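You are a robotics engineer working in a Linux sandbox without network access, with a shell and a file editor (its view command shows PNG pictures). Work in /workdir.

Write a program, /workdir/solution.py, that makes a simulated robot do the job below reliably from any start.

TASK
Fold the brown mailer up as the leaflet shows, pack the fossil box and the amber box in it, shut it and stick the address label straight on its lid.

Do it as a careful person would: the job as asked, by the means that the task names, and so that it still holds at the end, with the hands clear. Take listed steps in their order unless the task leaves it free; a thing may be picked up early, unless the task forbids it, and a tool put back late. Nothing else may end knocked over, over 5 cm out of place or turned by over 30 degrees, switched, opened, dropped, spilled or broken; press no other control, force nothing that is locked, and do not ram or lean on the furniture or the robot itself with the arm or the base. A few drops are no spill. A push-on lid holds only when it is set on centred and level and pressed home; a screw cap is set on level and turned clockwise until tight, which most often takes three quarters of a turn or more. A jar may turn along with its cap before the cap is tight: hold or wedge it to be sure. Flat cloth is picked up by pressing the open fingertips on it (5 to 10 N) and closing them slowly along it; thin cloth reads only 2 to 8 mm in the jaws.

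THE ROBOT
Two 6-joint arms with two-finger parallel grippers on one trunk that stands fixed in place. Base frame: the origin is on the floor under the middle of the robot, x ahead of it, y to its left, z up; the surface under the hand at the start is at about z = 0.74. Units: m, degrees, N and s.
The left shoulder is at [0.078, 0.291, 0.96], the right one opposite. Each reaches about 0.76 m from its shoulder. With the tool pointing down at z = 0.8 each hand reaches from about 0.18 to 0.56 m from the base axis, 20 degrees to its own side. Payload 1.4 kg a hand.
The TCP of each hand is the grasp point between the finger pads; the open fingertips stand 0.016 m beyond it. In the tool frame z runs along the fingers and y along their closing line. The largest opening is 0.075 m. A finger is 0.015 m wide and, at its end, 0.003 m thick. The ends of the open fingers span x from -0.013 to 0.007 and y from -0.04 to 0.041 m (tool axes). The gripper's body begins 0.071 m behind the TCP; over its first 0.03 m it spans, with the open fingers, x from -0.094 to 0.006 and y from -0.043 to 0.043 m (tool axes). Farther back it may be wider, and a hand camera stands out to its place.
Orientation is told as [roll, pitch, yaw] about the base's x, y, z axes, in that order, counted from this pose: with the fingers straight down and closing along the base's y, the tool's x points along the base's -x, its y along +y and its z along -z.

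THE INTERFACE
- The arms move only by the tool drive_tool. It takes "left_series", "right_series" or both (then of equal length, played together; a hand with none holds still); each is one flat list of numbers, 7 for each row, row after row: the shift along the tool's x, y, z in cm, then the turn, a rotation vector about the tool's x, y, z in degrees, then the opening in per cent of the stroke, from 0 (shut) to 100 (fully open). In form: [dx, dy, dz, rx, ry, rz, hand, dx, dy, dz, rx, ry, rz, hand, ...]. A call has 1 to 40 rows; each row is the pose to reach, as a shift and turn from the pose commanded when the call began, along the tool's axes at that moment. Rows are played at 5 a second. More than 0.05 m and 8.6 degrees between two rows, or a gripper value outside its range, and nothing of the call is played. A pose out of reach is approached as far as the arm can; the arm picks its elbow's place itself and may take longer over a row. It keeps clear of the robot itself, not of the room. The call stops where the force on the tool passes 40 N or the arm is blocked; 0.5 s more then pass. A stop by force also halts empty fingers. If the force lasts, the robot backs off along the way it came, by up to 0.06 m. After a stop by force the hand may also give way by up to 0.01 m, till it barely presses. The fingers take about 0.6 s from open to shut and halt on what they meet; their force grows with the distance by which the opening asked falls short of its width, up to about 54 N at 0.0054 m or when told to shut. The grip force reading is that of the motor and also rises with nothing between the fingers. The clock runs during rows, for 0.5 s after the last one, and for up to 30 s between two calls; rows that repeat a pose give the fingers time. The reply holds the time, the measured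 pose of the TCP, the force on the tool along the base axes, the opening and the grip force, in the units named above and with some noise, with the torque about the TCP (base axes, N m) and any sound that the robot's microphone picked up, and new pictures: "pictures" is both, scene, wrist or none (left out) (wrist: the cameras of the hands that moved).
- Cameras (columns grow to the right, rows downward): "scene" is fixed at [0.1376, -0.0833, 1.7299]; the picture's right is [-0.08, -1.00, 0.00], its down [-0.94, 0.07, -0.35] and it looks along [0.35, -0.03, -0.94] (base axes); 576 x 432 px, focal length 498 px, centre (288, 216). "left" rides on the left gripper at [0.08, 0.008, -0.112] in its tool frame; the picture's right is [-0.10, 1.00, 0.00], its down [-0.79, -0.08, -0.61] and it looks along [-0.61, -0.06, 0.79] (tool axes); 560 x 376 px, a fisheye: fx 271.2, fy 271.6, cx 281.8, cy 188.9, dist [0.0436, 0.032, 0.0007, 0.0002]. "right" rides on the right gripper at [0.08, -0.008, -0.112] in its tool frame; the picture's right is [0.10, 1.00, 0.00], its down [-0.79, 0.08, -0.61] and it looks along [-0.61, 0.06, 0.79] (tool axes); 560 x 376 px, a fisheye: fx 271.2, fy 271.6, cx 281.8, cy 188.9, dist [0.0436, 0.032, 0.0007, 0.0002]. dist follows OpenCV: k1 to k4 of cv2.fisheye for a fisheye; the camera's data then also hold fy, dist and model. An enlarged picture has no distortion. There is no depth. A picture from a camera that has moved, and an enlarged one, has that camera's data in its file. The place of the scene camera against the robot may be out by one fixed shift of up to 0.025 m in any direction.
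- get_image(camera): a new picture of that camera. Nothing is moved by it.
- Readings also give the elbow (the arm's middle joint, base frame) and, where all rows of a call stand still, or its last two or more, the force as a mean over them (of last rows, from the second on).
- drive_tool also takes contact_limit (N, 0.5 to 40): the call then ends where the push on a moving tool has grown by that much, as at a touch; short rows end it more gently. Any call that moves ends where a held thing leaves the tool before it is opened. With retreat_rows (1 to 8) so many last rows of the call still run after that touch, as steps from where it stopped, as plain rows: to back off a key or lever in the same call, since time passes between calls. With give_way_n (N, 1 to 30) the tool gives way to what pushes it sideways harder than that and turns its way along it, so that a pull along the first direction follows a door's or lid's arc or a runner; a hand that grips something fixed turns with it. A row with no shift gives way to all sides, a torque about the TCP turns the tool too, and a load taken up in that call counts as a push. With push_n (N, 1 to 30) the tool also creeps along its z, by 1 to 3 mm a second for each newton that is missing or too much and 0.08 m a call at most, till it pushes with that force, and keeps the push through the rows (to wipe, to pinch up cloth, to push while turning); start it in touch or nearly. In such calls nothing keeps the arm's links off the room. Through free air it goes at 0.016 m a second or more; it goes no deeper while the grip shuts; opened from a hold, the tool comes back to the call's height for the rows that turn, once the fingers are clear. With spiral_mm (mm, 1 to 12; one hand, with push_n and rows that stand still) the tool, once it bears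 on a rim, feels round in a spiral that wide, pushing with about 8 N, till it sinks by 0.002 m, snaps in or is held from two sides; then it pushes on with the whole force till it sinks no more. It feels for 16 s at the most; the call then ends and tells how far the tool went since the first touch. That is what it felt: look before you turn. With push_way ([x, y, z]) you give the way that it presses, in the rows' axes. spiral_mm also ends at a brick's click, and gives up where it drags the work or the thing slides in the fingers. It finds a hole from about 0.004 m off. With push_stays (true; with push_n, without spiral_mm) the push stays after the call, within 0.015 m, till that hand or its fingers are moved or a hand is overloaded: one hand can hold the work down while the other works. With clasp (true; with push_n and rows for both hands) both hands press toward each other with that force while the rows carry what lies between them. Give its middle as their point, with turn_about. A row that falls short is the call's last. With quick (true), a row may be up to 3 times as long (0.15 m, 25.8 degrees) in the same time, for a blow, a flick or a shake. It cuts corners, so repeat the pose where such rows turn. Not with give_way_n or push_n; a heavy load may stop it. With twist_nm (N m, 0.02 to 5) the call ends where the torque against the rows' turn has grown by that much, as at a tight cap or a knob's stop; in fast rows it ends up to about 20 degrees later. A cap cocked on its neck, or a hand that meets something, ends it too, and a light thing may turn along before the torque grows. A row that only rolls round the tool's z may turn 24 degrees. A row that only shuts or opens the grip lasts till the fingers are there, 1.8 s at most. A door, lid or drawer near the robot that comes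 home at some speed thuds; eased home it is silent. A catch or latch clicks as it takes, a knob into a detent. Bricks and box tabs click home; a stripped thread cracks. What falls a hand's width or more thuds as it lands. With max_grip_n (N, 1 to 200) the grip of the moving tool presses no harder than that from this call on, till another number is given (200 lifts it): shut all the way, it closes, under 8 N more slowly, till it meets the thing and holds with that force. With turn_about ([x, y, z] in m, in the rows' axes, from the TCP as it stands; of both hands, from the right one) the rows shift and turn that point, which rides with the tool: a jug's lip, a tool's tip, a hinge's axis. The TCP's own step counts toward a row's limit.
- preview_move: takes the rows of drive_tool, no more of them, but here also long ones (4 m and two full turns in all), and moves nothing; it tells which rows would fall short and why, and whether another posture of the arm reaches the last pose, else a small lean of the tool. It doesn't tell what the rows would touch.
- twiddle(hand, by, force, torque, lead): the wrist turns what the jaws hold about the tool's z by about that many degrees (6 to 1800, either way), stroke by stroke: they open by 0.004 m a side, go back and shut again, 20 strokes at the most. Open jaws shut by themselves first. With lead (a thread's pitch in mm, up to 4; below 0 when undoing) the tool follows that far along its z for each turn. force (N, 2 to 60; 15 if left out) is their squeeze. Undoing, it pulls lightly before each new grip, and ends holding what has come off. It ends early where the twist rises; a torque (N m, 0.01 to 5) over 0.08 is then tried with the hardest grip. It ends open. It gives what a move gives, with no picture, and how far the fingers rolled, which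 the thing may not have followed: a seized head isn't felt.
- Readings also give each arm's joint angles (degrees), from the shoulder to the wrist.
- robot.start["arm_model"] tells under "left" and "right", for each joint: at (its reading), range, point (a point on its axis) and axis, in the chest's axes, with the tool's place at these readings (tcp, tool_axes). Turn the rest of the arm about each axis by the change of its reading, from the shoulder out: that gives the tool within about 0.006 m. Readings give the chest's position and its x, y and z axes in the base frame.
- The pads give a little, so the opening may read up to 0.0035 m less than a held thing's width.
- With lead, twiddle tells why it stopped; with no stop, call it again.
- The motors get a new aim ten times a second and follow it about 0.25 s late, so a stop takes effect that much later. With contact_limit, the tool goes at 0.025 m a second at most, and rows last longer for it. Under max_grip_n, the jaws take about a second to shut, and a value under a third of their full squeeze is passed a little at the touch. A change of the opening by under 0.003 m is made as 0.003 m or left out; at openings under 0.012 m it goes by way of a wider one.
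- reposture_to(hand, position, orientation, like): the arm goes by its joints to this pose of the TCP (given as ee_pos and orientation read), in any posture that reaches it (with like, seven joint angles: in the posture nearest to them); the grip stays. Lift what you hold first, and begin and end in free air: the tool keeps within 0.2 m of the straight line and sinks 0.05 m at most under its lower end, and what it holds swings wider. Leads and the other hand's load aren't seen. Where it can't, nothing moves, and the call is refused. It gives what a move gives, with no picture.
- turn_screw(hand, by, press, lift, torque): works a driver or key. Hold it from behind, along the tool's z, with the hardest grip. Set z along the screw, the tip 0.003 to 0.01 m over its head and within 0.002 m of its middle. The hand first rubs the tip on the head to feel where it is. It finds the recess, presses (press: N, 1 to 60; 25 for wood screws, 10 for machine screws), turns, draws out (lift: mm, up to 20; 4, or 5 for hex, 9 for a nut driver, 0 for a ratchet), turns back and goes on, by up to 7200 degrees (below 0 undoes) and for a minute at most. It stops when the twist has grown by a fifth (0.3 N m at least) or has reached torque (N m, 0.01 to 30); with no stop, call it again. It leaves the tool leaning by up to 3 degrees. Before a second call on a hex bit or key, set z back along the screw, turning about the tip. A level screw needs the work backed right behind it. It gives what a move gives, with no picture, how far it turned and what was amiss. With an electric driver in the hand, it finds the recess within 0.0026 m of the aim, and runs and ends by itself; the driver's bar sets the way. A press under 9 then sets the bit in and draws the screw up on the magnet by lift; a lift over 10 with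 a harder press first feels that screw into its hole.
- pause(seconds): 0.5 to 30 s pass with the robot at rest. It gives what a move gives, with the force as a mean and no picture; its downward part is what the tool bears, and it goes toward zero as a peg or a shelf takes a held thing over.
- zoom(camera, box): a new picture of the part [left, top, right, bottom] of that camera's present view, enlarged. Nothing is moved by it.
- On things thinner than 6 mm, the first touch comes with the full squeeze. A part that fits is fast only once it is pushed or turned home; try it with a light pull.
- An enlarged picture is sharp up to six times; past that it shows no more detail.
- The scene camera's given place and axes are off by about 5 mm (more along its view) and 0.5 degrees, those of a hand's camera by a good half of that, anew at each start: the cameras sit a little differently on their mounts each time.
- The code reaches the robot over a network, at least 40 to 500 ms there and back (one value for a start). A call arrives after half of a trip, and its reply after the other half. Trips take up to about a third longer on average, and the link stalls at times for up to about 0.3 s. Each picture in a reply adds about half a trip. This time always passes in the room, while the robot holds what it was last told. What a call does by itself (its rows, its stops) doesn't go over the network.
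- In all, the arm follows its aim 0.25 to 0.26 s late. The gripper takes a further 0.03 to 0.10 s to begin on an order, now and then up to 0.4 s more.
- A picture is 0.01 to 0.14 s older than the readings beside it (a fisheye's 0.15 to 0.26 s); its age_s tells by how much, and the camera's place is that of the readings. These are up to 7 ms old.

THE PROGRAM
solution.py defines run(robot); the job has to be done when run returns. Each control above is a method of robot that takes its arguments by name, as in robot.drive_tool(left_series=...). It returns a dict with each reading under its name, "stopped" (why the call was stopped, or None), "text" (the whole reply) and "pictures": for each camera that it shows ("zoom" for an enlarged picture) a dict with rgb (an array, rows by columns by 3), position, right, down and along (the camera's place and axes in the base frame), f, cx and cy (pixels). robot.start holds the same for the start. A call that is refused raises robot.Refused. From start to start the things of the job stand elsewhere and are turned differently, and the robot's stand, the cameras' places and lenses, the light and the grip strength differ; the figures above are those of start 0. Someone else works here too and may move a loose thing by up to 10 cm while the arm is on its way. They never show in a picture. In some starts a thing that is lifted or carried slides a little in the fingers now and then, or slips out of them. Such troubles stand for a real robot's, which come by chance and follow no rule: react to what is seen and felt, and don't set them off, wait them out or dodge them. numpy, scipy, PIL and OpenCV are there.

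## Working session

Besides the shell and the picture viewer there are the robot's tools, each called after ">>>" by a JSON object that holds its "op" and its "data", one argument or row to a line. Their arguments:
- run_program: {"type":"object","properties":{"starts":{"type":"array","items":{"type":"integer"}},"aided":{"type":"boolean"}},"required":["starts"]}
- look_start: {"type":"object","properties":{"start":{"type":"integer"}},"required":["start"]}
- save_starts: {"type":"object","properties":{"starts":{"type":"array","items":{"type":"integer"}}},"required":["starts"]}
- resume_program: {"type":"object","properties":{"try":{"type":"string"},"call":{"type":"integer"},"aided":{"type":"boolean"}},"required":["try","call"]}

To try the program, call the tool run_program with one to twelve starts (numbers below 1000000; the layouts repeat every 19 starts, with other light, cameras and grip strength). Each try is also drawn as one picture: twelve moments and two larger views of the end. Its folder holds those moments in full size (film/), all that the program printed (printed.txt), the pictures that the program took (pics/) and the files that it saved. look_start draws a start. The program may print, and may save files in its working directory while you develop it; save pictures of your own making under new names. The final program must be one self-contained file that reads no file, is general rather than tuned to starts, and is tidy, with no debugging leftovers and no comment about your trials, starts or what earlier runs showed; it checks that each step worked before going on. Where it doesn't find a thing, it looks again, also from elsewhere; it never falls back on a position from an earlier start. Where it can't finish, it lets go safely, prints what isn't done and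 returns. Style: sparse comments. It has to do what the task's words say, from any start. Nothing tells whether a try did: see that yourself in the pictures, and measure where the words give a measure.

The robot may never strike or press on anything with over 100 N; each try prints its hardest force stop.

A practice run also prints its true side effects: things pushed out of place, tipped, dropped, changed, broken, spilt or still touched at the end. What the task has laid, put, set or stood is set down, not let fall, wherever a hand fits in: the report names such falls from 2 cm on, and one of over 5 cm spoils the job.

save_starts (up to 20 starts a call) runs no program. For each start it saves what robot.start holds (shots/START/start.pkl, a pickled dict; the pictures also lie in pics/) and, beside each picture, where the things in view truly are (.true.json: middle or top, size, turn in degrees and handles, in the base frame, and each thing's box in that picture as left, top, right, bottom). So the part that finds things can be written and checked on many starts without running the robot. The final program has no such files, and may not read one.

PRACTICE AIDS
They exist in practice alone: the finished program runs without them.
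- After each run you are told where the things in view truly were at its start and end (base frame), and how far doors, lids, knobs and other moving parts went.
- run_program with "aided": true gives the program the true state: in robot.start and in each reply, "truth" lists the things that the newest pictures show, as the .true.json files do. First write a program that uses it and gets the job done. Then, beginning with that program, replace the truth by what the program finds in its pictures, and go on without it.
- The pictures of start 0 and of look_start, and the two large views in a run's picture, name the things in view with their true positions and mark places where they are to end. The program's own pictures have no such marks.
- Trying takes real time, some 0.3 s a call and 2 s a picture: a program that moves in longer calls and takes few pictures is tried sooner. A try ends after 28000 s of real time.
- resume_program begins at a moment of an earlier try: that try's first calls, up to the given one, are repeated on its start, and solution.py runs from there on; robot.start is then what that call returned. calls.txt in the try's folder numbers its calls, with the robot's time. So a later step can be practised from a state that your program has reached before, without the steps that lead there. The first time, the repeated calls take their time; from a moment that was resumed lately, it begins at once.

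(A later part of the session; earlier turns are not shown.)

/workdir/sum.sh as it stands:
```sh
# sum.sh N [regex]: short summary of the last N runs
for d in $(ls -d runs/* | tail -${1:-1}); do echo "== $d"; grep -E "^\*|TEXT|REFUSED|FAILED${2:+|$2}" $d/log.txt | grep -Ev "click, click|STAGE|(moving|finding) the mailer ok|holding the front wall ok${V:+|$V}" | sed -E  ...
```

>>> {"op": "run_program", "data": {
  "starts": [0,1,3,4,6,9,10,14,16,17],
  "aided": true
}}

```text
start 0: the program ran to its end; ended at 1279 s after 476 calls; force stops 0; side effects: none; picture: runs/082_start0/film.png
truly, at the start (base frame, m): brown mailer middle [0.432, -0.033, 0.741], turned -110.0 degrees; fossil box middle [0.532, 0.252, 0.753], turned -103.0 degrees; brown mailer inside top [0.436, -0.034, 0.743], turned -110.0 degrees; amber box middle [0.438, 0.273, 0.753], turned -103.0 degrees; address label middle [0.471, -0.367, 0.815], turned -55.0 degrees; brown mailer right front ear middle [0.319, -0.105, 0.741], turned to -0.0 degrees (shut 90.0, open 0.0); brown mailer right wall top middle [0.383, -0.172, 0.741], turned to 0.0 degrees (shut 90.0, open 0.0); brown mailer right outer wall middle [0.394, -0.141, 0.741], turned to -0.0 degrees (shut 90.0, open 0.0); brown mailer right inner wall middle [0.372, -0.203, 0.741], turned to 0.0 degrees (shut 90.0, open 0.0); brown mailer front wall middle [0.354, -0.005, 0.741], turned to 0.0 degrees (shut 90.0, open 0.0); brown mailer right back ear middle [0.474, -0.16, 0.741], turned to 0.0 degrees (shut 90.0, open 0.0); brown mailer left front ear middle [0.39, 0.095, 0.741], turned to -0.0 degrees (shut 90.0, open 0.0); brown mailer back wall middle [0.511, -0.061, 0.741], turned to -0.0 degrees (shut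 90.0, open 0.0); brown mailer right lid wing middle [0.557, -0.179, 0.741], turned to 0.0 degrees (shut 90.0, open 0.0); brown mailer left wall top middle [0.482, 0.107, 0.741], turned to 0.0 degrees (shut 90.0, open 0.0); brown mailer left outer wall middle [0.471, 0.076, 0.741], turned to -0.0 degrees (shut 90.0, open 0.0)
truly, at the end (base frame, m): brown mailer middle [0.436, 0.061, 0.741], turned -62.0 degrees; fossil box middle [0.446, 0.038, 0.751], turned -153.0 degrees; amber box middle [0.422, 0.091, 0.751], turned -151.0 degrees; address label middle [0.471, -0.367, 0.815], turned -55.0 degrees; label feeder middle [0.508, -0.341, 0.777], turned -55.0 degrees
truly, parts that move: brown mailer right front ear turns from 90 (shut) to 0 (open) degrees: -0 at the start, -0 to 142 on the way, 89.5 at the end; brown mailer right wall top turns from 90 (shut) to 0 (open) degrees: 0 at the start, -0.2 to 99.3 on the way, 80.7 at the end; brown mailer right outer wall turns from 90 (shut) to 0 (open) degrees: -0 at the start, -0 to 90.4 on the way, 89.6 at the end; brown mailer right inner wall turns from 90 (shut) to 0 (open) degrees: 0 at the start, -2.8 to 109.6 on the way, 98.5 at the end; brown mailer front wall turns from 90 (shut) to 0 (open) degrees: 0 at the start, 0 to 97.1 on the way, 91.2 at the end; brown mailer right back ear turns from 90 (shut) to 0 (open) degrees: 0 at the start, -21.6 to 153 on the way, 89.5 at the end; brown mailer left front ear turns from 90 (shut) to 0 (open) degrees: -0 at the start, -1.3 to 146.6 on the way, 89.5 at the end; brown mailer back wall turns from 90 (shut) to 0 (open) degrees: -0 at the start, -0 to 145.5 on the way, 91.3 at the end

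start 1: the program ran to its end; ended at 517 s after 214 calls; force stops 0; side effects: none; picture: runs/082_start1/film.png
truly, at the start (base frame, m): brown mailer middle [0.402, 0.004, 0.741], turned -125.0 degrees; fossil box middle [0.434, 0.348, 0.753], turned 109.0 degrees; brown mailer inside top [0.405, 0.002, 0.743], turned -125.0 degrees; amber box middle [0.525, 0.379, 0.753], turned 109.0 degrees; address label middle [0.468, -0.306, 0.815], turned -56.0 degrees; label feeder middle [0.506, -0.281, 0.777], turned -56.0 degrees; brown mailer right inner wall middle [0.298, -0.143, 0.741], turned to 0.0 degrees (shut 90.0, open 0.0); brown mailer right wall top middle [0.317, -0.117, 0.741], turned to 0.0 degrees (shut 90.0, open 0.0); swap tray middle [0.48, 0.363, 0.746], turned 109.0 degrees; brown mailer right back ear middle [0.408, -0.13, 0.741], turned to 0.0 degrees (shut 90.0, open 0.0); brown mailer right lid wing middle [0.482, -0.17, 0.741], turned to 0.0 degrees (shut 90.0, open 0.0); brown mailer right outer wall middle [0.336, -0.09, 0.741], turned to -0.0 degrees (shut 90.0, open 0.0); yellow t-shirt middle [0.656, -0.475, 0.785], its own corners (two of the hem, then the upper outer ends) [[0.654, -0.538, 0.747], [0.651, -0.486, 0.746], [0.752, -0.419, 0.746], [0.573, -0.524, 0.746]], the middle of its top edge [0.68, -0.422, 0.761], 16% lying open; washing trug middle [0.66, -0.477, 0.775], turned -90.0 degrees; brown mailer right front ear middle [0.274, -0.035, 0.741], turned to -0.0 degrees (shut 90.0, open 0.0)
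truly, at the end (base frame, m): brown mailer middle [0.467, 0.085, 0.741], turned -108.0 degrees; fossil box middle [0.434, 0.348, 0.753], turned 109.0 degrees; brown mailer inside top [0.47, 0.083, 0.743], turned -108.0 degrees; amber box middle [0.525, 0.379, 0.753], turned 109.0 degrees; address label middle [0.468, -0.306, 0.815], turned -56.0 degrees; swap tray middle [0.48, 0.363, 0.746], turned 109.0 degrees
truly, parts that move: brown mailer right inner wall turns from 90 (shut) to 0 (open) degrees: 0 at the start, 0 to 0 on the way, 0 at the end; brown mailer right wall top turns from 90 (shut) to 0 (open) degrees: 0 at the start, 0 to 0.5 on the way, 0.4 at the end; brown mailer right back ear turns from 90 (shut) to 0 (open) degrees: 0 at the start, -22.2 to 0.7 on the way, -9.6 at the end; brown mailer right lid wing turns from 90 (shut) to 0 (open) degrees: 0 at the start, 0 to 8.2 on the way, 0.5 at the end; brown mailer right outer wall turns from 90 (shut) to 0 (open) degrees: -0 at the start, -0 to 2.9 on the way, 0 at the end; brown mailer right front ear turns from 90 (shut) to 0 (open) degrees: -0 at the start, -0 to 0.1 on the way, 0.1 at the end; brown mailer left front ear turns from 90 (shut) to 0 (open) degrees: -0 at the start, -0 to -0 on the way, 0 at the end; brown mailer left wall top turns from 90 (shut) to 0 (open) degrees: 0 at the start, -0.2 to 0.7 on the way, 0.7 at the end
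raising the front wall: stopped in row 5 (right hand): the arm was blocked (hand on something outside); the commanded pose is now the measured one
raising the front wall: stopped in row 5 (right hand): the arm was blocked (hand on something outside); the commanded pose is now the measured one
raising the front wall: stopped in row 5 (right hand): the arm was blocked (hand on something outside); the commanded pose is now the measured one

start 3: the program ran to its end; ended at 524 s after 201 calls; force stops 0; side effects: swap box is still touched; swap box front is still touched; picture: runs/082_start3/film.png
truly, at the start (base frame, m): brown mailer middle [0.395, -0.011, 0.741], turned -62.0 degrees; fossil box middle [0.474, 0.287, 0.753], turned 103.0 degrees; brown mailer inside top [0.399, -0.009, 0.743], turned -62.0 degrees; amber box middle [0.568, 0.308, 0.753], turned 103.0 degrees; address label middle [0.524, -0.32, 0.815], turned -125.0 degrees; brown mailer right front ear middle [0.372, -0.143, 0.741], turned to -0.0 degrees (shut 90.0, open 0.0); brown mailer front wall middle [0.322, -0.05, 0.741], turned to 0.0 degrees (shut 90.0, open 0.0); brown mailer right outer wall middle [0.449, -0.113, 0.741], turned to -0.0 degrees (shut 90.0, open 0.0); brown mailer right wall top middle [0.464, -0.142, 0.741], turned to 0.0 degrees (shut 90.0, open 0.0); brown mailer left front ear middle [0.273, 0.044, 0.741], turned to -0.0 degrees (shut 90.0, open 0.0); brown mailer right inner wall middle [0.48, -0.171, 0.741], turned to 0.0 degrees (shut 90.0, open 0.0); brown mailer left outer wall middle [0.341, 0.091, 0.741], turned to -0.0 degrees (shut 90.0, open 0.0); brown mailer right back ear middle [0.517, -0.067, 0.741], turned to 0.0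 degrees (shut 90.0, open 0.0); brown mailer back wall middle [0.469, 0.028, 0.741], turned to -0.0 degrees (shut 90.0, open 0.0); brown mailer left wall top middle [0.326, 0.12, 0.741], turned to 0.0 degrees (shut 90.0, open 0.0); brown mailer left back ear middle [0.418, 0.121, 0.741], turned to 0.0 degrees (shut 90.0, open 0.0)
truly, at the end (base frame, m): brown mailer middle [0.45, -0.017, 0.742], turned -76.0 degrees; fossil box middle [0.474, 0.287, 0.753], turned 103.0 degrees; brown mailer inside top [0.454, -0.016, 0.743], turned -76.0 degrees; amber box middle [0.568, 0.308, 0.753], turned 103.0 degrees; address label middle [0.524, -0.32, 0.815], turned -125.0 degrees; brown mailer right front ear middle [0.422, -0.133, 0.77], turned to 0.1 degrees (shut 90.0, open 0.0); brown mailer front wall middle [0.397, -0.03, 0.771], turned to 89.0 degrees (shut 90.0, open 0.0); brown mailer right outer wall middle [0.477, -0.129, 0.742], turned to 0.0 degrees (shut 90.0, open 0.0); brown mailer right wall top middle [0.485, -0.161, 0.742], turned to 0.2 degrees (shut 90.0, open 0.0); brown mailer right back ear middle [0.532, -0.106, 0.769], turned to -9.5 degrees (shut 90.0, open 0.0); brown mailer right inner wall middle [0.492, -0.193, 0.742], turned to 0.1 degrees (shut 90.0, open 0.0); brown mailer back wall middle [0.504, -0.004, 0.771], turned to 86.6 degrees (shut 90.0, open 0.0); brown mailer right lid wing middle [0.53, -0.097, 0.853], turned to -0.0 degrees (shut 90.0, open 0.0); brown mailer left front ear middle [0.4, 0.059, 0.77], turned to 82.3 degrees (shut 90.0, open 0.0); brown mailer lid middle [0.507, -0.003, 0.853], turned to 1.4 degrees (shut 90.0, open 0.0); brown mailer left back ear middle [0.461, 0.073, 0.771], turned to 84.1 degrees (shut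 90.0, open 0.0)
truly, parts that move: brown mailer right front ear turns from 90 (shut) to 0 (open) degrees: -0 at the start, -0 to 0.1 on the way, 0.1 at the end; brown mailer front wall turns from 90 (shut) to 0 (open) degrees: 0 at the start, 0 to 94.5 on the way, 89 at the end; brown mailer right outer wall turns from 90 (shut) to 0 (open) degrees: -0 at the start, -0 to 2.9 on the way, 0 at the end; brown mailer right wall top turns from 90 (shut) to 0 (open) degrees: 0 at the start, -0.2 to 0.2 on the way, 0.2 at the end; brown mailer left front ear turns from 90 (shut) to 0 (open) degrees: -0 at the start, -1.6 to 145.3 on the way, 82.3 at the end; brown mailer right inner wall turns from 90 (shut) to 0 (open) degrees: 0 at the start, 0 to 0.2 on the way, 0.1 at the end; brown mailer left outer wall turns from 90 (shut) to 0 (open) degrees: -0 at the start, -0 to 2.8 on the way, -0 at the end; brown mailer right back ear turns from 90 (shut) to 0 (open) degrees: 0 at the start, -22.1 to 0.5 on the way, -9.5 at the end
rolling the left side wall: the fingers hold 0.0 mm

start 4: the program ran to its end; ended at 674 s after 280 calls; force stops 0; side effects: none; picture: runs/082_start4/film.png
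truly, at the start (base frame, m): brown mailer middle [0.25, 0.08, 0.741], turned -114.0 degrees; fossil box middle [0.328, 0.365, 0.753], turned 96.0 degrees; brown mailer inside top [0.254, 0.078, 0.743], turned -114.0 degrees; amber box middle [0.423, 0.376, 0.753], turned 96.0 degrees; address label middle [0.345, -0.302, 0.815], turned -98.0 degrees; brown mailer right back ear middle [0.281, -0.051, 0.741], turned to 0.0 degrees (shut 90.0, open 0.0); brown mailer right outer wall middle [0.203, -0.026, 0.741], turned to -0.0 degrees (shut 90.0, open 0.0); brown mailer back wall middle [0.326, 0.045, 0.741], turned to -0.0 degrees (shut 90.0, open 0.0); brown mailer left inner wall middle [0.324, 0.244, 0.741], turned to 0.0 degrees (shut 90.0, open 0.0); brown mailer right wall top middle [0.189, -0.056, 0.741], turned to 0.0 degrees (shut 90.0, open 0.0); brown mailer right lid wing middle [0.362, -0.076, 0.741], turned to 0.0 degrees (shut 90.0, open 0.0); swap tray middle [0.375, 0.37, 0.746], turned 96.0 degrees; brown mailer left wall top middle [0.311, 0.215, 0.741], turned to 0.0 degrees (shut 90.0, open 0.0); brown mailer right inner wall middle [0.176, -0.085, 0.741], turned to 0.0 degrees (shut 90.0, open 0.0); brown mailer lid middle [0.401, 0.012, 0.741], turned to -0.0 degrees (shut 90.0, open 0.0); brown mailer left front ear middle [0.219, 0.21, 0.741], turned to -0.0 degrees (shut 90.0, open 0.0)
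truly, at the end (base frame, m): brown mailer middle [0.459, 0.068, 0.741], turned -90.0 degrees; fossil box middle [0.328, 0.365, 0.753], turned 96.0 degrees; brown mailer inside top [0.463, 0.068, 0.743], turned -90.0 degrees; amber box middle [0.423, 0.376, 0.753], turned 96.0 degrees; address label middle [0.345, -0.302, 0.815], turned -98.0 degrees; swap tray middle [0.375, 0.37, 0.746], turned 96.0 degrees; label feeder middle [0.391, -0.308, 0.777], turned -98.0 degrees; yellow t-shirt middle [0.556, -0.475, 0.785], its own corners (two of the hem, then the upper outer ends) [[0.554, -0.538, 0.747], [0.551, -0.486, 0.746], [0.652, -0.419, 0.746], [0.473, -0.524, 0.746]], the middle of its top edge [0.58, -0.422, 0.761], 16% lying open; washing trug middle [0.56, -0.477, 0.775], turned -90.0 degrees
truly, parts that move: brown mailer right back ear turns from 90 (shut) to 0 (open) degrees: 0 at the start, -22.2 to 0.4 on the way, -9.4 at the end; brown mailer right outer wall turns from 90 (shut) to 0 (open) degrees: -0 at the start, -0 to 2.9 on the way, 0 at the end; brown mailer back wall turns from 90 (shut) to 0 (open) degrees: -0 at the start, -0 to 145.8 on the way, 78 at the end; brown mailer left inner wall turns from 90 (shut) to 0 (open) degrees: 0 at the start, 0 to 0.3 on the way, 0.2 at the end; brown mailer right wall top turns from 90 (shut) to 0 (open) degrees: 0 at the start, -2.3 to 0.2 on the way, 0.2 at the end; brown mailer right lid wing turns from 90 (shut) to 0 (open) degrees: 0 at the start, 0 to 7.4 on the way, 1.4 at the end; brown mailer left wall top turns from 90 (shut) to 0 (open) degrees: 0 at the start, -0.3 to 0.5 on the way, 0.5 at the end; brown mailer right inner wall turns from 90 (shut) to 0 (open) degrees: 0 at the start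, -1.2 to 0 on the way, -0 at the end
creasing the back wall: the edge does not come up
raising the front wall: stopped in row 5 (right hand): the arm was blocked (hand on something outside); the commanded pose is now the measured one
raising the front wall: stopped in row 5 (right hand): the arm was blocked (hand on something outside); the commanded pose is now the measured one
raising the front wall: stopped in row 5 (right hand): the arm was blocked (hand on something outside); the commanded pose is now the measured one

start 6: the program ran to its end; ended at 462 s after 187 calls; force stops 0; side effects: none; picture: runs/082_start6/film.png
truly, at the start (base frame, m): brown mailer middle [0.313, 0.094, 0.741], turned -62.0 degrees; fossil box middle [0.307, 0.371, 0.753], turned 81.0 degrees; brown mailer inside top [0.316, 0.096, 0.743], turned -62.0 degrees; amber box middle [0.402, 0.355, 0.753], turned 81.0 degrees; address label middle [0.344, -0.268, 0.815], turned -69.0 degrees; brown mailer right front ear middle [0.291, -0.038, 0.741], turned to -0.0 degrees (shut 90.0, open 0.0); brown mailer left back ear middle [0.335, 0.226, 0.741], turned to 0.0 degrees (shut 90.0, open 0.0); brown mailer front wall middle [0.239, 0.055, 0.741], turned to 0.0 degrees (shut 90.0, open 0.0); brown mailer left lid wing middle [0.413, 0.257, 0.741], turned to 0.0 degrees (shut 90.0, open 0.0); brown mailer right outer wall middle [0.367, -0.008, 0.741], turned to -0.0 degrees (shut 90.0, open 0.0); swap tray middle [0.354, 0.363, 0.746], turned 81.0 degrees; brown mailer left wall top middle [0.242, 0.225, 0.741], turned to 0.0 degrees (shut 90.0, open 0.0); brown mailer left outer wall middle [0.258, 0.196, 0.741], turned to -0.0 degrees (shut 90.0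, open 0.0); brown mailer left inner wall middle [0.227, 0.253, 0.741], turned to 0.0 degrees (shut 90.0, open 0.0); brown mailer right wall top middle [0.383, -0.037, 0.741], turned to 0.0 degrees (shut 90.0, open 0.0); brown mailer right inner wall middle [0.398, -0.065, 0.741], turned to 0.0 degrees (shut 90.0, open 0.0)
truly, at the end (base frame, m): brown mailer middle [0.434, 0.093, 0.741], turned -105.0 degrees; fossil box middle [0.308, 0.375, 0.753], turned 85.0 degrees; brown mailer inside top [0.438, 0.092, 0.743], turned -105.0 degrees; amber box middle [0.403, 0.366, 0.753], turned 85.0 degrees; address label middle [0.344, -0.268, 0.815], turned -69.0 degrees; swap tray middle [0.356, 0.371, 0.746], turned 85.0 degrees; label feeder middle [0.386, -0.252, 0.777], turned -69.0 degrees; yellow t-shirt middle [0.556, -0.475, 0.785], its own corners (two of the hem, then the upper outer ends) [[0.554, -0.538, 0.747], [0.551, -0.486, 0.746], [0.652, -0.419, 0.746], [0.473, -0.524, 0.746]], the middle of its top edge [0.58, -0.422, 0.761], 16% lying open; washing trug middle [0.56, -0.477, 0.775], turned -90.0 degrees; brown mailer left front ear middle [0.382, 0.216, 0.749], turned to 0.0 degrees (shut 90.0, open 0.0)
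truly, parts that move: brown mailer right front ear turns from 90 (shut) to 0 (open) degrees: -0 at the start, -0 to -0 on the way, 0 at the end; brown mailer left back ear turns from 90 (shut) to 0 (open) degrees: 0 at the start, -21.6 to 0 on the way, -9.2 at the end; brown mailer front wall turns from 90 (shut) to 0 (open) degrees: 0 at the start, 0 to 37.2 on the way, 14.7 at the end; brown mailer left lid wing turns from 90 (shut) to 0 (open) degrees: 0 at the start, -0.6 to 11.8 on the way, 1.3 at the end; brown mailer right outer wall turns from 90 (shut) to 0 (open) degrees: -0 at the start, -0 to 2.8 on the way, 0 at the end; brown mailer left wall top turns from 90 (shut) to 0 (open) degrees: 0 at the start, -0.2 to 0.4 on the way, 0.1 at the end; brown mailer left outer wall turns from 90 (shut) to 0 (open) degrees: -0 at the start, -0 to 2.8 on the way, 0 at the end; brown mailer left inner wall turns from 90 (shut) to 0 (open) degrees: 0 at the start, 0 to 0.2 on the way, 0.1 at the end
raising the front wall: stopped in row 5 (right hand): the arm was blocked (hand on something outside); the commanded pose is now the measured one
raising the front wall: stopped in row 5 (right hand): the arm was blocked (hand on something outside); the commanded pose is now the measured one
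raising the front wall: stopped in row 5 (right hand): the arm was blocked (hand on something outside); the commanded pose is now the measured one

start 9: the program ran to its end; ended at 927 s after 369 calls; force stops 0; side effects: swap box front is still touched; swap box right inner is still touched; picture: runs/082_start9/film.png
truly, at the start (base frame, m): brown mailer middle [0.462, 0.128, 0.741], turned -85.0 degrees; fossil box middle [0.604, 0.326, 0.753], turned -169.0 degrees; brown mailer inside top [0.466, 0.129, 0.743], turned -85.0 degrees; amber box middle [0.586, 0.42, 0.753], turned -169.0 degrees; address label middle [0.502, -0.253, 0.815], turned -50.0 degrees; brown mailer right front ear middle [0.388, 0.016, 0.741], turned to -0.0 degrees (shut 90.0, open 0.0); brown mailer front wall middle [0.379, 0.122, 0.741], turned to 0.0 degrees (shut 90.0, open 0.0); brown mailer right wall top middle [0.474, -0.019, 0.741], turned to 0.0 degrees (shut 90.0, open 0.0); brown mailer right inner wall middle [0.476, -0.052, 0.741], turned to 0.0 degrees (shut 90.0, open 0.0); brown mailer right outer wall middle [0.471, 0.013, 0.741], turned to -0.0 degrees (shut 90.0, open 0.0); brown mailer left front ear middle [0.371, 0.228, 0.741], turned to -0.0 degrees (shut 90.0, open 0.0); brown mailer right back ear middle [0.552, 0.029, 0.741], turned to 0.0 degrees (shut 90.0, open 0.0); label feeder middle [0.537, -0.224, 0.777], turned -50.0 degrees; brown mailer left inner wall middle [0.447, 0.308, 0.741], turned to 0.0 degrees (shut 90.0, open 0.0); brown mailer back wall middle [0.545, 0.135, 0.741], turned to -0.0 degrees (shut 90.0, open 0.0); brown mailer left outer wall middle [0.452, 0.244, 0.741], turned to -0.0 degrees (shut 90.0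, open 0.0)
truly, at the end (base frame, m): brown mailer middle [0.454, 0.105, 0.742], turned -87.0 degrees; fossil box middle [0.604, 0.326, 0.753], turned -169.0 degrees; brown mailer inside top [0.458, 0.105, 0.743], turned -87.0 degrees; amber box middle [0.586, 0.42, 0.753], turned -169.0 degrees; address label middle [0.502, -0.253, 0.815], turned -50.0 degrees; brown mailer right inner wall middle [0.458, 0.026, 0.773], turned to 99.0 degrees (shut 90.0, open 0.0); brown mailer front wall middle [0.4, 0.102, 0.771], turned to 90.6 degrees (shut 90.0, open 0.0); brown mailer right wall top middle [0.458, 0.023, 0.801], turned to 80.2 degrees (shut 90.0, open 0.0); brown mailer right outer wall middle [0.459, 0.019, 0.771], turned to 89.6 degrees (shut 90.0, open 0.0); brown mailer right back ear middle [0.489, 0.024, 0.77], turned to 89.5 degrees (shut 90.0, open 0.0); brown mailer back wall middle [0.508, 0.108, 0.771], turned to 88.9 degrees (shut 90.0, open 0.0); brown mailer right lid wing middle [0.516, 0.012, 0.853], turned to 1.4 degrees (shut 90.0, open 0.0); brown mailer lid middle [0.511, 0.108, 0.853], turned to -1.0 degrees (shut 90.0, open 0.0); brown mailer left front ear middle [0.419, 0.188, 0.769], turned to 85.3 degrees (shut 90.0, open 0.0); brown mailer left back ear middle [0.479, 0.19, 0.77], turned to 87.7 degrees (shut 90.0, open 0.0); brown mailer left outer wall middle [0.447, 0.22, 0.742], turned to 0.1 degrees (shut 90.0, open 0.0)
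truly, parts that move: brown mailer right front ear turns from 90 (shut) to 0 (open) degrees: -0 at the start, -1.9 to 146.7 on the way, 89.5 at the end; brown mailer front wall turns from 90 (shut) to 0 (open) degrees: 0 at the start, 0 to 93.4 on the way, 90.6 at the end; brown mailer right wall top turns from 90 (shut) to 0 (open) degrees: 0 at the start, 0 to 95.4 on the way, 80.2 at the end; brown mailer right inner wall turns from 90 (shut) to 0 (open) degrees: 0 at the start, -0.6 to 111.3 on the way, 99 at the end; brown mailer right outer wall turns from 90 (shut) to 0 (open) degrees: -0 at the start, -0 to 90.9 on the way, 89.6 at the end; brown mailer left front ear turns from 90 (shut) to 0 (open) degrees: -0 at the start, -0 to 144.3 on the way, 85.3 at the end; brown mailer right back ear turns from 90 (shut) to 0 (open) degrees: 0 at the start, -17.6 to 147.9 on the way, 89.5 at the end; brown mailer left inner wall turns from 90 (shut) to 0 (open) degrees: 0 at the start, -1.5 to 1.1 on the way, 1.1 at the end
rolling the left side wall: the fingers hold 0.0 mm

start 10: the program ran to its end; ended at 443 s after 178 calls; force stops 0; side effects: none; picture: runs/082_start10/film.png
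truly, at the start (base frame, m): brown mailer middle [0.338, 0.067, 0.741], turned -110.0 degrees; fossil box middle [0.455, 0.383, 0.753], turned -79.0 degrees; brown mailer inside top [0.342, 0.065, 0.743], turned -110.0 degrees; amber box middle [0.361, 0.365, 0.753], turned -79.0 degrees; address label middle [0.397, -0.241, 0.815], turned -89.0 degrees; brown mailer left inner wall middle [0.399, 0.237, 0.741], turned to 0.0 degrees (shut 90.0, open 0.0); swap tray middle [0.408, 0.374, 0.746], turned -79.0 degrees; brown mailer left wall top middle [0.388, 0.206, 0.741], turned to 0.0 degrees (shut 90.0, open 0.0); brown mailer right front ear middle [0.225, -0.005, 0.741], turned to -0.0 degrees (shut 90.0, open 0.0); brown mailer right outer wall middle [0.299, -0.042, 0.741], turned to -0.0 degrees (shut 90.0, open 0.0); brown mailer left outer wall middle [0.377, 0.176, 0.741], turned to -0.0 degrees (shut 90.0, open 0.0); brown mailer right wall top middle [0.288, -0.073, 0.741], turned to 0.0 degrees (shut 90.0, open 0.0); brown mailer left front ear middle [0.296, 0.194, 0.741], turned to -0.0 degrees (shut 90.0, open 0.0); brown mailer front wall middle [0.26, 0.095, 0.741], turned to 0.0 degrees (shut 90.0, open 0.0); brown mailer right inner wall middle [0.277, -0.103, 0.741], turned to 0.0 degrees (shut 90.0, open 0.0); brown mailer right back ear middle [0.379, -0.061, 0.741], turned to 0.0 degrees (shut 90.0, open 0.0)
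truly, at the end (base frame, m): brown mailer middle [0.438, 0.115, 0.741], turned -109.0 degrees; fossil box middle [0.455, 0.384, 0.753], turned -79.0 degrees; brown mailer inside top [0.442, 0.114, 0.743], turned -109.0 degrees; amber box middle [0.361, 0.366, 0.753], turned -79.0 degrees; address label middle [0.397, -0.241, 0.815], turned -89.0 degrees; swap tray middle [0.408, 0.375, 0.746], turned -79.0 degrees; yellow t-shirt middle [0.556, -0.475, 0.785], its own corners (two of the hem, then the upper outer ends) [[0.554, -0.538, 0.747], [0.551, -0.486, 0.746], [0.652, -0.419, 0.746], [0.473, -0.524, 0.746]], the middle of its top edge [0.58, -0.422, 0.761], 16% lying open; brown mailer left front ear middle [0.395, 0.242, 0.748], turned to 0.1 degrees (shut 90.0, open 0.0); washing trug middle [0.56, -0.477, 0.775], turned -90.0 degrees
truly, parts that move: brown mailer left inner wall turns from 90 (shut) to 0 (open) degrees: 0 at the start, -0.2 to 0.3 on the way, 0.2 at the end; brown mailer left wall top turns from 90 (shut) to 0 (open) degrees: 0 at the start, -0.4 to 0.7 on the way, 0.7 at the end; brown mailer right front ear turns from 90 (shut) to 0 (open) degrees: -0 at the start, -0 to -0 on the way, 0 at the end; brown mailer right outer wall turns from 90 (shut) to 0 (open) degrees: -0 at the start, -0 to 2.7 on the way, 0 at the end; brown mailer left outer wall turns from 90 (shut) to 0 (open) degrees: -0 at the start, -0 to 2.9 on the way, 0 at the end; brown mailer right wall top turns from 90 (shut) to 0 (open) degrees: 0 at the start, 0 to 0.3 on the way, 0.2 at the end; brown mailer left front ear turns from 90 (shut) to 0 (open) degrees: -0 at the start, -0 to 0.1 on the way, 0.1 at the end; brown mailer front wall turns from 90 (shut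) to 0 (open) degrees: 0 at the start, 0 to 36.4 on the way, 14.1 at the end
raising the front wall: stopped in row 5 (right hand): the arm was blocked (hand on something outside); the commanded pose is now the measured one
raising the front wall: stopped in row 5 (right hand): the arm was blocked (hand on something outside); the commanded pose is now the measured one
raising the front wall: stopped in row 5 (right hand): the arm was blocked (hand on something outside); the commanded pose is now the measured one

start 14: the program ran to its end; ended at 1122 s after 451 calls; force stops 0; side effects: none; picture: runs/082_start14/film.png
truly, at the start (base frame, m): brown mailer middle [0.35, -0.08, 0.741], turned -81.0 degrees; fossil box middle [0.437, 0.269, 0.753], turned -97.0 degrees; brown mailer inside top [0.354, -0.08, 0.743], turned -81.0 degrees; amber box middle [0.341, 0.281, 0.753], turned -97.0 degrees; address label middle [0.481, -0.313, 0.815], turned -114.0 degrees; brown mailer front wall middle [0.268, -0.093, 0.741], turned to 0.0 degrees (shut 90.0, open 0.0); brown mailer right front ear middle [0.286, -0.198, 0.741], turned to -0.0 degrees (shut 90.0, open 0.0); brown mailer right outer wall middle [0.368, -0.194, 0.741], turned to -0.0 degrees (shut 90.0, open 0.0); brown mailer right wall top middle [0.373, -0.227, 0.741], turned to 0.0 degrees (shut 90.0, open 0.0); brown mailer left inner wall middle [0.321, 0.098, 0.741], turned to 0.0 degrees (shut 90.0, open 0.0); brown mailer left wall top middle [0.327, 0.066, 0.741], turned to 0.0 degrees (shut 90.0, open 0.0); brown mailer back wall middle [0.433, -0.067, 0.741], turned to -0.0 degrees (shut 90.0, open 0.0); brown mailer right inner wall middle [0.378, -0.259, 0.741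], turned to 0.0 degrees (shut 90.0, open 0.0); brown mailer right back ear middle [0.448, -0.172, 0.741], turned to 0.0 degrees (shut 90.0, open 0.0); brown mailer left front ear middle [0.252, 0.012, 0.741], turned to -0.0 degrees (shut 90.0, open 0.0); brown mailer left outer wall middle [0.332, 0.034, 0.741], turned to -0.0 degrees (shut 90.0, open 0.0)
truly, at the end (base frame, m): brown mailer middle [0.431, 0.058, 0.741], turned -64.0 degrees; fossil box middle [0.442, 0.029, 0.751], turned -155.0 degrees; amber box middle [0.418, 0.085, 0.751], turned -155.0 degrees; address label middle [0.481, -0.313, 0.815], turned -114.0 degrees; swap tray middle [0.389, 0.275, 0.746], turned -97.0 degrees
truly, parts that move: brown mailer front wall turns from 90 (shut) to 0 (open) degrees: 0 at the start, 0 to 94.6 on the way, 91.3 at the end; brown mailer right front ear turns from 90 (shut) to 0 (open) degrees: -0 at the start, -0 to 147.4 on the way, 89.5 at the end; brown mailer right outer wall turns from 90 (shut) to 0 (open) degrees: -0 at the start, -0 to 90.4 on the way, 89.6 at the end; brown mailer right wall top turns from 90 (shut) to 0 (open) degrees: 0 at the start, -0.3 to 99.3 on the way, 80.7 at the end; brown mailer left inner wall turns from 90 (shut) to 0 (open) degrees: 0 at the start, -4.7 to 112.3 on the way, 98.5 at the end; brown mailer left wall top turns from 90 (shut) to 0 (open) degrees: 0 at the start, 0 to 99 on the way, 80.7 at the end; brown mailer back wall turns from 90 (shut) to 0 (open) degrees: -0 at the start, -0 to 146 on the way, 91.3 at the end; brown mailer right inner wall turns from 90 (shut) to 0 (open) degrees: 0 at the start, -4.3 to 111.9 on the way, 98.5 at the end

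start 16: the program ran to its end; ended at 1267 s after 446 calls; force stops 0; side effects: none; picture: runs/082_start16/film.png
truly, at the start (base frame, m): brown mailer middle [0.285, -0.122, 0.741], turned -100.0 degrees; fossil box middle [0.41, 0.236, 0.753], turned 73.0 degrees; brown mailer inside top [0.289, -0.122, 0.743], turned -100.0 degrees; amber box middle [0.502, 0.208, 0.753], turned 73.0 degrees; address label middle [0.399, -0.413, 0.815], turned -62.0 degrees; brown mailer right back ear middle [0.347, -0.241, 0.741], turned to 0.0 degrees (shut 90.0, open 0.0); brown mailer right outer wall middle [0.265, -0.236, 0.741], turned to -0.0 degrees (shut 90.0, open 0.0); brown mailer right wall top middle [0.259, -0.268, 0.741], turned to 0.0 degrees (shut 90.0, open 0.0); brown mailer right inner wall middle [0.254, -0.3, 0.741], turned to 0.0 degrees (shut 90.0, open 0.0); brown mailer back wall middle [0.367, -0.136, 0.741], turned to -0.0 degrees (shut 90.0, open 0.0); brown mailer right lid wing middle [0.432, -0.245, 0.741], turned to 0.0 degrees (shut 90.0, open 0.0); brown mailer left inner wall middle [0.316, 0.056, 0.741], turned to 0.0 degrees (shut 90.0, open 0.0); brown mailer left wall top middle [0.311, 0.024, 0.741], turned to 0.0 degrees (shut 90.0, open 0.0); brown mailer right front ear middle [0.186, -0.212, 0.741], turned to -0.0 degrees (shut 90.0, open 0.0); brown mailer left front ear middle [0.223, -0.003, 0.741], turned to -0.0 degrees (shut 90.0, open 0.0); brown mailer left outer wall middle [0.305, -0.008, 0.741], turned to -0.0 degrees (shut 90.0, open 0.0)
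truly, at the end (base frame, m): brown mailer middle [0.411, 0.028, 0.741], turned -62.0 degrees; fossil box middle [0.423, 0.002, 0.751], turned 28.0 degrees; amber box middle [0.396, 0.055, 0.751], turned 28.0 degrees; address label middle [0.399, -0.413, 0.815], turned -62.0 degrees; label feeder middle [0.44, -0.391, 0.777], turned -62.0 degrees
truly, parts that move: brown mailer right back ear turns from 90 (shut) to 0 (open) degrees: 0 at the start, -24.3 to 153.1 on the way, 89.5 at the end; brown mailer right outer wall turns from 90 (shut) to 0 (open) degrees: -0 at the start, -0 to 90.4 on the way, 89.6 at the end; brown mailer right wall top turns from 90 (shut) to 0 (open) degrees: 0 at the start, -0.2 to 99.2 on the way, 80.6 at the end; brown mailer right inner wall turns from 90 (shut) to 0 (open) degrees: 0 at the start, -2.2 to 113.1 on the way, 98.6 at the end; brown mailer back wall turns from 90 (shut) to 0 (open) degrees: -0 at the start, -0 to 146.5 on the way, 91.3 at the end; brown mailer right lid wing turns from 90 (shut) to 0 (open) degrees: 0 at the start, -2.9 to 149.2 on the way, 88.9 at the end; brown mailer left inner wall turns from 90 (shut) to 0 (open) degrees: 0 at the start, -5.2 to 114.1 on the way, 98.5 at the end; brown mailer left wall top turns from 90 (shut) to 0 (open) degrees: 0 at the start, 0 to 93 on the way, 80.7 at the end

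start 17: the program ran to its end; ended at 721 s after 279 calls; force stops 0; side effects: swap box is still touched; swap box front is still touched; picture: runs/082_start17/film.png
truly, at the start (base frame, m): brown mailer middle [0.281, 0.047, 0.741], turned -60.0 degrees; fossil box middle [0.377, 0.338, 0.753], turned 96.0 degrees; brown mailer inside top [0.284, 0.049, 0.743], turned -60.0 degrees; amber box middle [0.473, 0.348, 0.753], turned 96.0 degrees; address label middle [0.411, -0.274, 0.815], turned -76.0 degrees; brown mailer left back ear middle [0.299, 0.18, 0.741], turned to 0.0 degrees (shut 90.0, open 0.0); brown mailer left lid wing middle [0.376, 0.214, 0.741], turned to 0.0 degrees (shut 90.0, open 0.0); brown mailer left wall top middle [0.206, 0.176, 0.741], turned to 0.0 degrees (shut 90.0, open 0.0); brown mailer left inner wall middle [0.19, 0.203, 0.741], turned to 0.0 degrees (shut 90.0, open 0.0); brown mailer left outer wall middle [0.223, 0.147, 0.741], turned to -0.0 degrees (shut 90.0, open 0.0); brown mailer right front ear middle [0.263, -0.086, 0.741], turned to -0.0 degrees (shut 90.0, open 0.0); brown mailer right outer wall middle [0.339, -0.053, 0.741], turned to -0.0 degrees (shut 90.0, open 0.0); swap tray middle [0.425, 0.343, 0.746], turned 96.0 degrees; brown mailer front wall middle [0.209, 0.005, 0.741], turned to 0.0 degrees (shut 90.0, open 0.0); brown mailer right wall top middle [0.355, -0.081, 0.741], turned to 0.0 degrees (shut 90.0, open 0.0); brown mailer lid middle [0.424, 0.13, 0.741], turned to -0.0 degrees (shut 90.0, open 0.0)
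truly, at the end (base frame, m): brown mailer middle [0.406, 0.036, 0.742], turned -93.0 degrees; fossil box middle [0.377, 0.338, 0.753], turned 96.0 degrees; brown mailer inside top [0.41, 0.036, 0.743], turned -93.0 degrees; amber box middle [0.472, 0.348, 0.753], turned 96.0 degrees; address label middle [0.411, -0.274, 0.815], turned -76.0 degrees; brown mailer right front ear middle [0.344, -0.067, 0.77], turned to 0.1 degrees (shut 90.0, open 0.0); brown mailer front wall middle [0.349, 0.039, 0.771], turned to 84.6 degrees (shut 90.0, open 0.0); brown mailer right outer wall middle [0.4, -0.079, 0.742], turned to 0.3 degrees (shut 90.0, open 0.0); brown mailer right wall top middle [0.399, -0.112, 0.742], turned to 0.2 degrees (shut 90.0, open 0.0); brown mailer right back ear middle [0.461, -0.072, 0.769], turned to -8.5 degrees (shut 90.0, open 0.0); brown mailer back wall middle [0.463, 0.033, 0.771], turned to 83.7 degrees (shut 90.0, open 0.0); brown mailer right inner wall middle [0.397, -0.144, 0.742], turned to -0.0 degrees (shut 90.0, open 0.0); brown mailer left front ear middle [0.377, 0.12, 0.772], turned to 89.4 degrees (shut 90.0, open 0.0); brown mailer left inner wall middle [0.409, 0.115, 0.773], turned to 100.9 degrees (shut 90.0, open 0.0); brown mailer left outer wall middle [0.41, 0.122, 0.771], turned to 89.6 degrees (shut 90.0, open 0.0); brown mailer right lid wing middle [0.466, -0.063, 0.853], turned to 1.3 degrees (shut 90.0, open 0.0)
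truly, parts that move: brown mailer left back ear turns from 90 (shut) to 0 (open) degrees: 0 at the start, -20.8 to 147 on the way, 89.4 at the end; brown mailer left lid wing turns from 90 (shut) to 0 (open) degrees: 0 at the start, 0 to 9.3 on the way, 1.4 at the end; brown mailer left wall top turns from 90 (shut) to 0 (open) degrees: 0 at the start, -0.5 to 86.3 on the way, 78.2 at the end; brown mailer left inner wall turns from 90 (shut) to 0 (open) degrees: 0 at the start, -3.4 to 113 on the way, 100.9 at the end; brown mailer left outer wall turns from 90 (shut) to 0 (open) degrees: -0 at the start, -0 to 90.6 on the way, 89.6 at the end; brown mailer right front ear turns from 90 (shut) to 0 (open) degrees: -0 at the start, -0 to 0.1 on the way, 0.1 at the end; brown mailer right outer wall turns from 90 (shut) to 0 (open) degrees: -0 at the start, -0 to 2.7 on the way, 0.3 at the end; brown mailer front wall turns from 90 (shut) to 0 (open) degrees: 0 at the start, 0 to 96.2 on the way, 84.6 at the end
```

```bash
cd /workdir; V="wall ok|box ok" bash sum.sh 10
```

```text
== runs/082_start0
* 195 folding in the left back ear ok [429 -22 8] back=67(65) earBL=87(86) earBR=-11(-9)
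* 201 standing the back wall up ok [430 -22 8] back=90(86) earBL=87(86) earBR=-11(-9)
* 212 folding in the left front ear ok [430 -21 8] back=89(86) earFL=82(84) earBL=86(86) earBR=-10(-9)
 TEXT ['stopped in row 8 (left hand): the held thing left the tool; ']
* 293 folding in the right back ear ok [426 58 7] earBR=91(91)
* 305 folding in the right front ear ok [426 59 6] earFR=85(84) earBR=93(91)
 TEXT ['stopped in row 8 (right hand): the held thing left the tool; ']
 L 377 scene FAILED 18/0.14 fossil box [435 37 -5] err [ 1 3 -265] 
 L 379 scene FAILED 14/0.11 fossil box [435 37 -5] err [ 1 3 -265] 
 L 381 scene FAILED 17/0.13 fossil box [435 37 -5] err [ 1 3 -265] 
* 420 folding the right wing ok [440 63 -10] wingR=94
* 442 folding the left wing ok [442 62 -10] wingL=89 wingR=94(96)
* 459 bending the tuck flap ok [421 54 29] tuck=36 wingL=89 wingR=97(96)
* 475 shutting the lid NOT OK [433 62 28] lid=57 tuck=88 wingL=89 wingR=97
* END 475 Unfinished('shutting the lid') [('rest', 969), ('shut_lid', 896), ('attempt', 961), ('attempt', 586)]
* truth 
== runs/082_start1
 TEXT ['stopped in row 5 (right hand): the arm was blocked (hand on something outside); ']
* TROUBLE 180 raising the front wall : stopped in row 5 (right hand): the arm was blocked (hand on something outside); ['<lambda>', 'raise_front', 'press_down', 'move', '
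 TEXT ['stopped in row 5 (right hand): the arm was blocked (hand on something outside); ']
* TROUBLE 194 raising the front wall : stopped in row 5 (right hand): the arm was blocked (hand on something outside); ['<lambda>', 'raise_front', 'press_down', 'move', '
 TEXT ['stopped in row 5 (right hand): the arm was blocked (hand on something outside); ']
* TROUBLE 208 raising the front wall : stopped in row 5 (right hand): the arm was blocked (hand on something outside); ['<lambda>', 'raise_front', 'press_down', 'move', '
* END 213 Unfinished('raising the front wall') [('stand_front', 881), ('work', 637), ('attempt', 961), ('attempt', 586)]
* truth 
== runs/082_start10
 TEXT ['stopped in row 5 (right hand): the arm was blocked (hand on something outside); ']
* TROUBLE 144 raising the front wall : stopped in row 5 (right hand): the arm was blocked (hand on something outside); ['<lambda>', 'raise_front', 'press_down', 'move', '
 TEXT ['stopped in row 5 (right hand): the arm was blocked (hand on something outside); ']
* TROUBLE 158 raising the front wall : stopped in row 5 (right hand): the arm was blocked (hand on something outside); ['<lambda>', 'raise_front', 'press_down', 'move', '
 TEXT ['stopped in row 5 (right hand): the arm was blocked (hand on something outside); ']
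* TROUBLE 172 raising the front wall : stopped in row 5 (right hand): the arm was blocked (hand on something outside); ['<lambda>', 'raise_front', 'press_down', 'move', '
* END 177 Unfinished('raising the front wall') [('stand_front', 881), ('work', 637), ('attempt', 961), ('attempt', 586)]
* truth 
== runs/082_start14
 TEXT ['stopped in row 6 (right hand): the held thing left the tool; ']
* 179 folding in the left back ear ok [430 -20 8] back=67(65) earBL=89(89) earBR=-10(-10)
* 185 standing the back wall up ok [430 -20 8] back=90(87) earBL=90(89) earBR=-10(-10)
* 196 folding in the left front ear ok [429 -19 8] back=89(87) earFL=83(83) earBL=90(89) earBR=-10(-10)
 TEXT ['stopped in row 8 (left hand): the held thing left the tool; ']
* 277 folding in the right back ear ok [391 59 13] earBR=89(92)
* 288 folding in the right front ear ok [390 60 13] earFR=88(88) earBR=90(92)
* 394 folding the right wing ok [407 63 -14] wingR=92
* 417 folding the left wing ok [406 61 -14] wingL=89 wingR=92(92)
* 434 bending the tuck flap ok [420 54 29] tuck=40 wingL=88 wingR=93(92)
* 450 shutting the lid NOT OK [429 61 27] lid=58 tuck=88 wingL=88 wingR=93
* END 450 Unfinished('shutting the lid') [('rest', 969), ('shut_lid', 896), ('attempt', 961), ('attempt', 586)]
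* truth 
== runs/082_start16
* 171 folding in the left back ear ok [430 -59 13] back=68(66) earBL=82(82) earBR=-10(-11)
* 177 standing the back wall up ok [430 -59 13] back=90(87) earBL=83(82) earBR=-10(-11)
* 189 folding in the left front ear ok [430 -58 13] back=90(87) earFL=89(83) earBL=82(82) earBR=-10(-11)
 TEXT ['stopped in row 8 (left hand): the held thing left the tool; ']
* 261 folding in the right back ear ok [427 20 7] earBR=91(91)
* 272 folding in the right front ear ok [427 21 7] earFR=86(86) earBR=91(91)
 TEXT ['stopped in row 6 (right hand): the held thing left the tool; ']
 TEXT ['stopped in row 3 (right hand): the held thing left the tool; ']
* 390 folding the right wing ok [432 21 -8] wingR=89
* 413 folding the left wing ok [431 21 -7] wingL=87 wingR=90(89)
* 429 bending the tuck flap ok [412 16 29] tuck=39 wingL=88 wingR=91(89)
* 445 shutting the lid NOT OK [419 23 28] lid=57 tuck=88 wingL=87 wingR=91
* END 445 Unfinished('shutting the lid') [('rest', 969), ('shut_lid', 896), ('attempt', 961), ('attempt', 586)]
* truth 
== runs/082_start17
 L 30 left FAILED 43/0.21 [340 81 -38] err [ 17 14.3 -16.9] tip [0 0 0] 
 L 31 right FAILED 27/0.14 [340 81 -38] err [ 17 14.3 -16.9] tip [0 0 0] 
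* 183 folding in the left back ear NOT OK [421 39 -10] back=68(66) lid=-3 earBL=77(77) earBR=-9(-8)
* 194 folding in the left back ear ok [421 39 -10] back=68(66) earBL=81(81) earBR=-9(-8)
* 207 standing the back wall up ok [400 38 -2] front=90(86) back=89(86) earBL=81(81) earBR=-9(-8)
* 218 folding in the left front ear ok [401 39 -2] front=90(86) back=89(86) earFL=80(80) earBL=81(81) earBR=-9(-8)
 TEXT ['stopped in row 8 (left hand): the held thing left the tool; ']
* 278 rolling the left side wall NOT OK [402 40 -2] front=90(86) back=87(83) earFL=81 earBL=81 outerL=45(47) topL=22(20) earBR=-10(-8)
* END 278 Unfinished('rolling the left side wall') [('fold_side', 792), ('work', 637), ('attempt', 961), ('attempt', 586)]
* truth front=85 earBR=-8 back=84 earFL=89 innerL=101 outerL=90
== runs/082_start3
 TEXT ['stopped in row 6 (right hand): the held thing left the tool; ']
* 163 folding in the left back ear ok [442 -17 14] back=67(65) earBL=81(84) earBR=-9(-10)
* 169 standing the back wall up ok [442 -17 14] back=89(87) earBL=81(84) earBR=-9(-10)
* 180 folding in the left front ear ok [442 -17 14] back=89(87) earFL=83(82) earBL=81(84) earBR=-9(-10)
* TROUBLE 197 rolling the left side wall : the fingers hold 0.0 mm ['<lambda>', 'close_side', 'lift_side']
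* END 200 Unfinished('rolling the left side wall') [('fold_side', 792), ('work', 637), ('attempt', 961), ('attempt', 586)]
* truth front=89 earBR=-10 back=87 earFL=82 earBL=84
== runs/082_start4
* TROUBLE 127 creasing the back wall : the edge does not come up ['<lambda>', 'crease_back']
 TEXT ['stopped in row 5 (right hand): the arm was blocked (hand on something outside); ']
* TROUBLE 246 raising the front wall : stopped in row 5 (right hand): the arm was blocked (hand on something outside); ['<lambda>', 'raise_front', 'press_down', 'move', '
 TEXT ['stopped in row 5 (right hand): the arm was blocked (hand on something outside); ']
* TROUBLE 260 raising the front wall : stopped in row 5 (right hand): the arm was blocked (hand on something outside); ['<lambda>', 'raise_front', 'press_down', 'move', '
 TEXT ['stopped in row 5 (right hand): the arm was blocked (hand on something outside); ']
* TROUBLE 274 raising the front wall : stopped in row 5 (right hand): the arm was blocked (hand on something outside); ['<lambda>', 'raise_front', 'press_down', 'move', '
* END 279 Unfinished('raising the front wall') [('stand_front', 881), ('work', 637), ('attempt', 961), ('attempt', 586)]
* truth 
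== runs/082_start6
 TEXT ['stopped in row 5 (right hand): the arm was blocked (hand on something outside); ']
* TROUBLE 153 raising the front wall : stopped in row 5 (right hand): the arm was blocked (hand on something outside); ['<lambda>', 'raise_front', 'press_down', 'move', '
 TEXT ['stopped in row 5 (right hand): the arm was blocked (hand on something outside); ']
* TROUBLE 167 raising the front wall : stopped in row 5 (right hand): the arm was blocked (hand on something outside); ['<lambda>', 'raise_front', 'press_down', 'move', '
 TEXT ['stopped in row 5 (right hand): the arm was blocked (hand on something outside); ']
* TROUBLE 181 raising the front wall : stopped in row 5 (right hand): the arm was blocked (hand on something outside); ['<lambda>', 'raise_front', 'press_down', 'move', '
* END 186 Unfinished('raising the front wall') [('stand_front', 881), ('work', 637), ('attempt', 961), ('attempt', 586)]
* truth 
== runs/082_start9
 L 113 left FAILED 6/0.03 [388 100 -32] err [-12.2 17.2 -15.1] tip [0 0 0] front=15(15) back=23 wingL=4(1)
 L 114 right FAILED 30/0.19 [388 100 -32] err [-12.2 17.2 -15.1] tip [0 0 0] front=15(15) back=23 wingL=4(1)
* 228 folding in the right back ear ok [401 136 12] front=90(86) back=67(65) earBL=-6(-6) earBR=87(88)
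* 234 standing the back wall up ok [401 136 12] front=90(86) back=88(85) earBL=-6(-6) earBR=88(88)
* 246 folding in the right front ear ok [401 137 12] front=90(86) back=88(85) earBL=-6(-6) earFR=92(84) earBR=88(88)
 TEXT ['stopped in row 8 (right hand): the held thing left the tool; ']
* 319 folding in the left back ear ok [434 119 5] earBL=85(88)
* 330 folding in the left front ear ok [435 119 5] earFL=87(85) earBL=85(88)
* TROUBLE 365 rolling the left side wall : the fingers hold 0.0 mm ['<lambda>', 'close_side', 'lift_side']
* END 368 Unfinished('rolling the left side wall') [('fold_side', 792), ('work', 637), ('attempt', 961), ('attempt', 586)]
* truth innerR=99 front=91 topR=80 outerR=90 earBR=90 back=89 earFL=85 earBL=88
```

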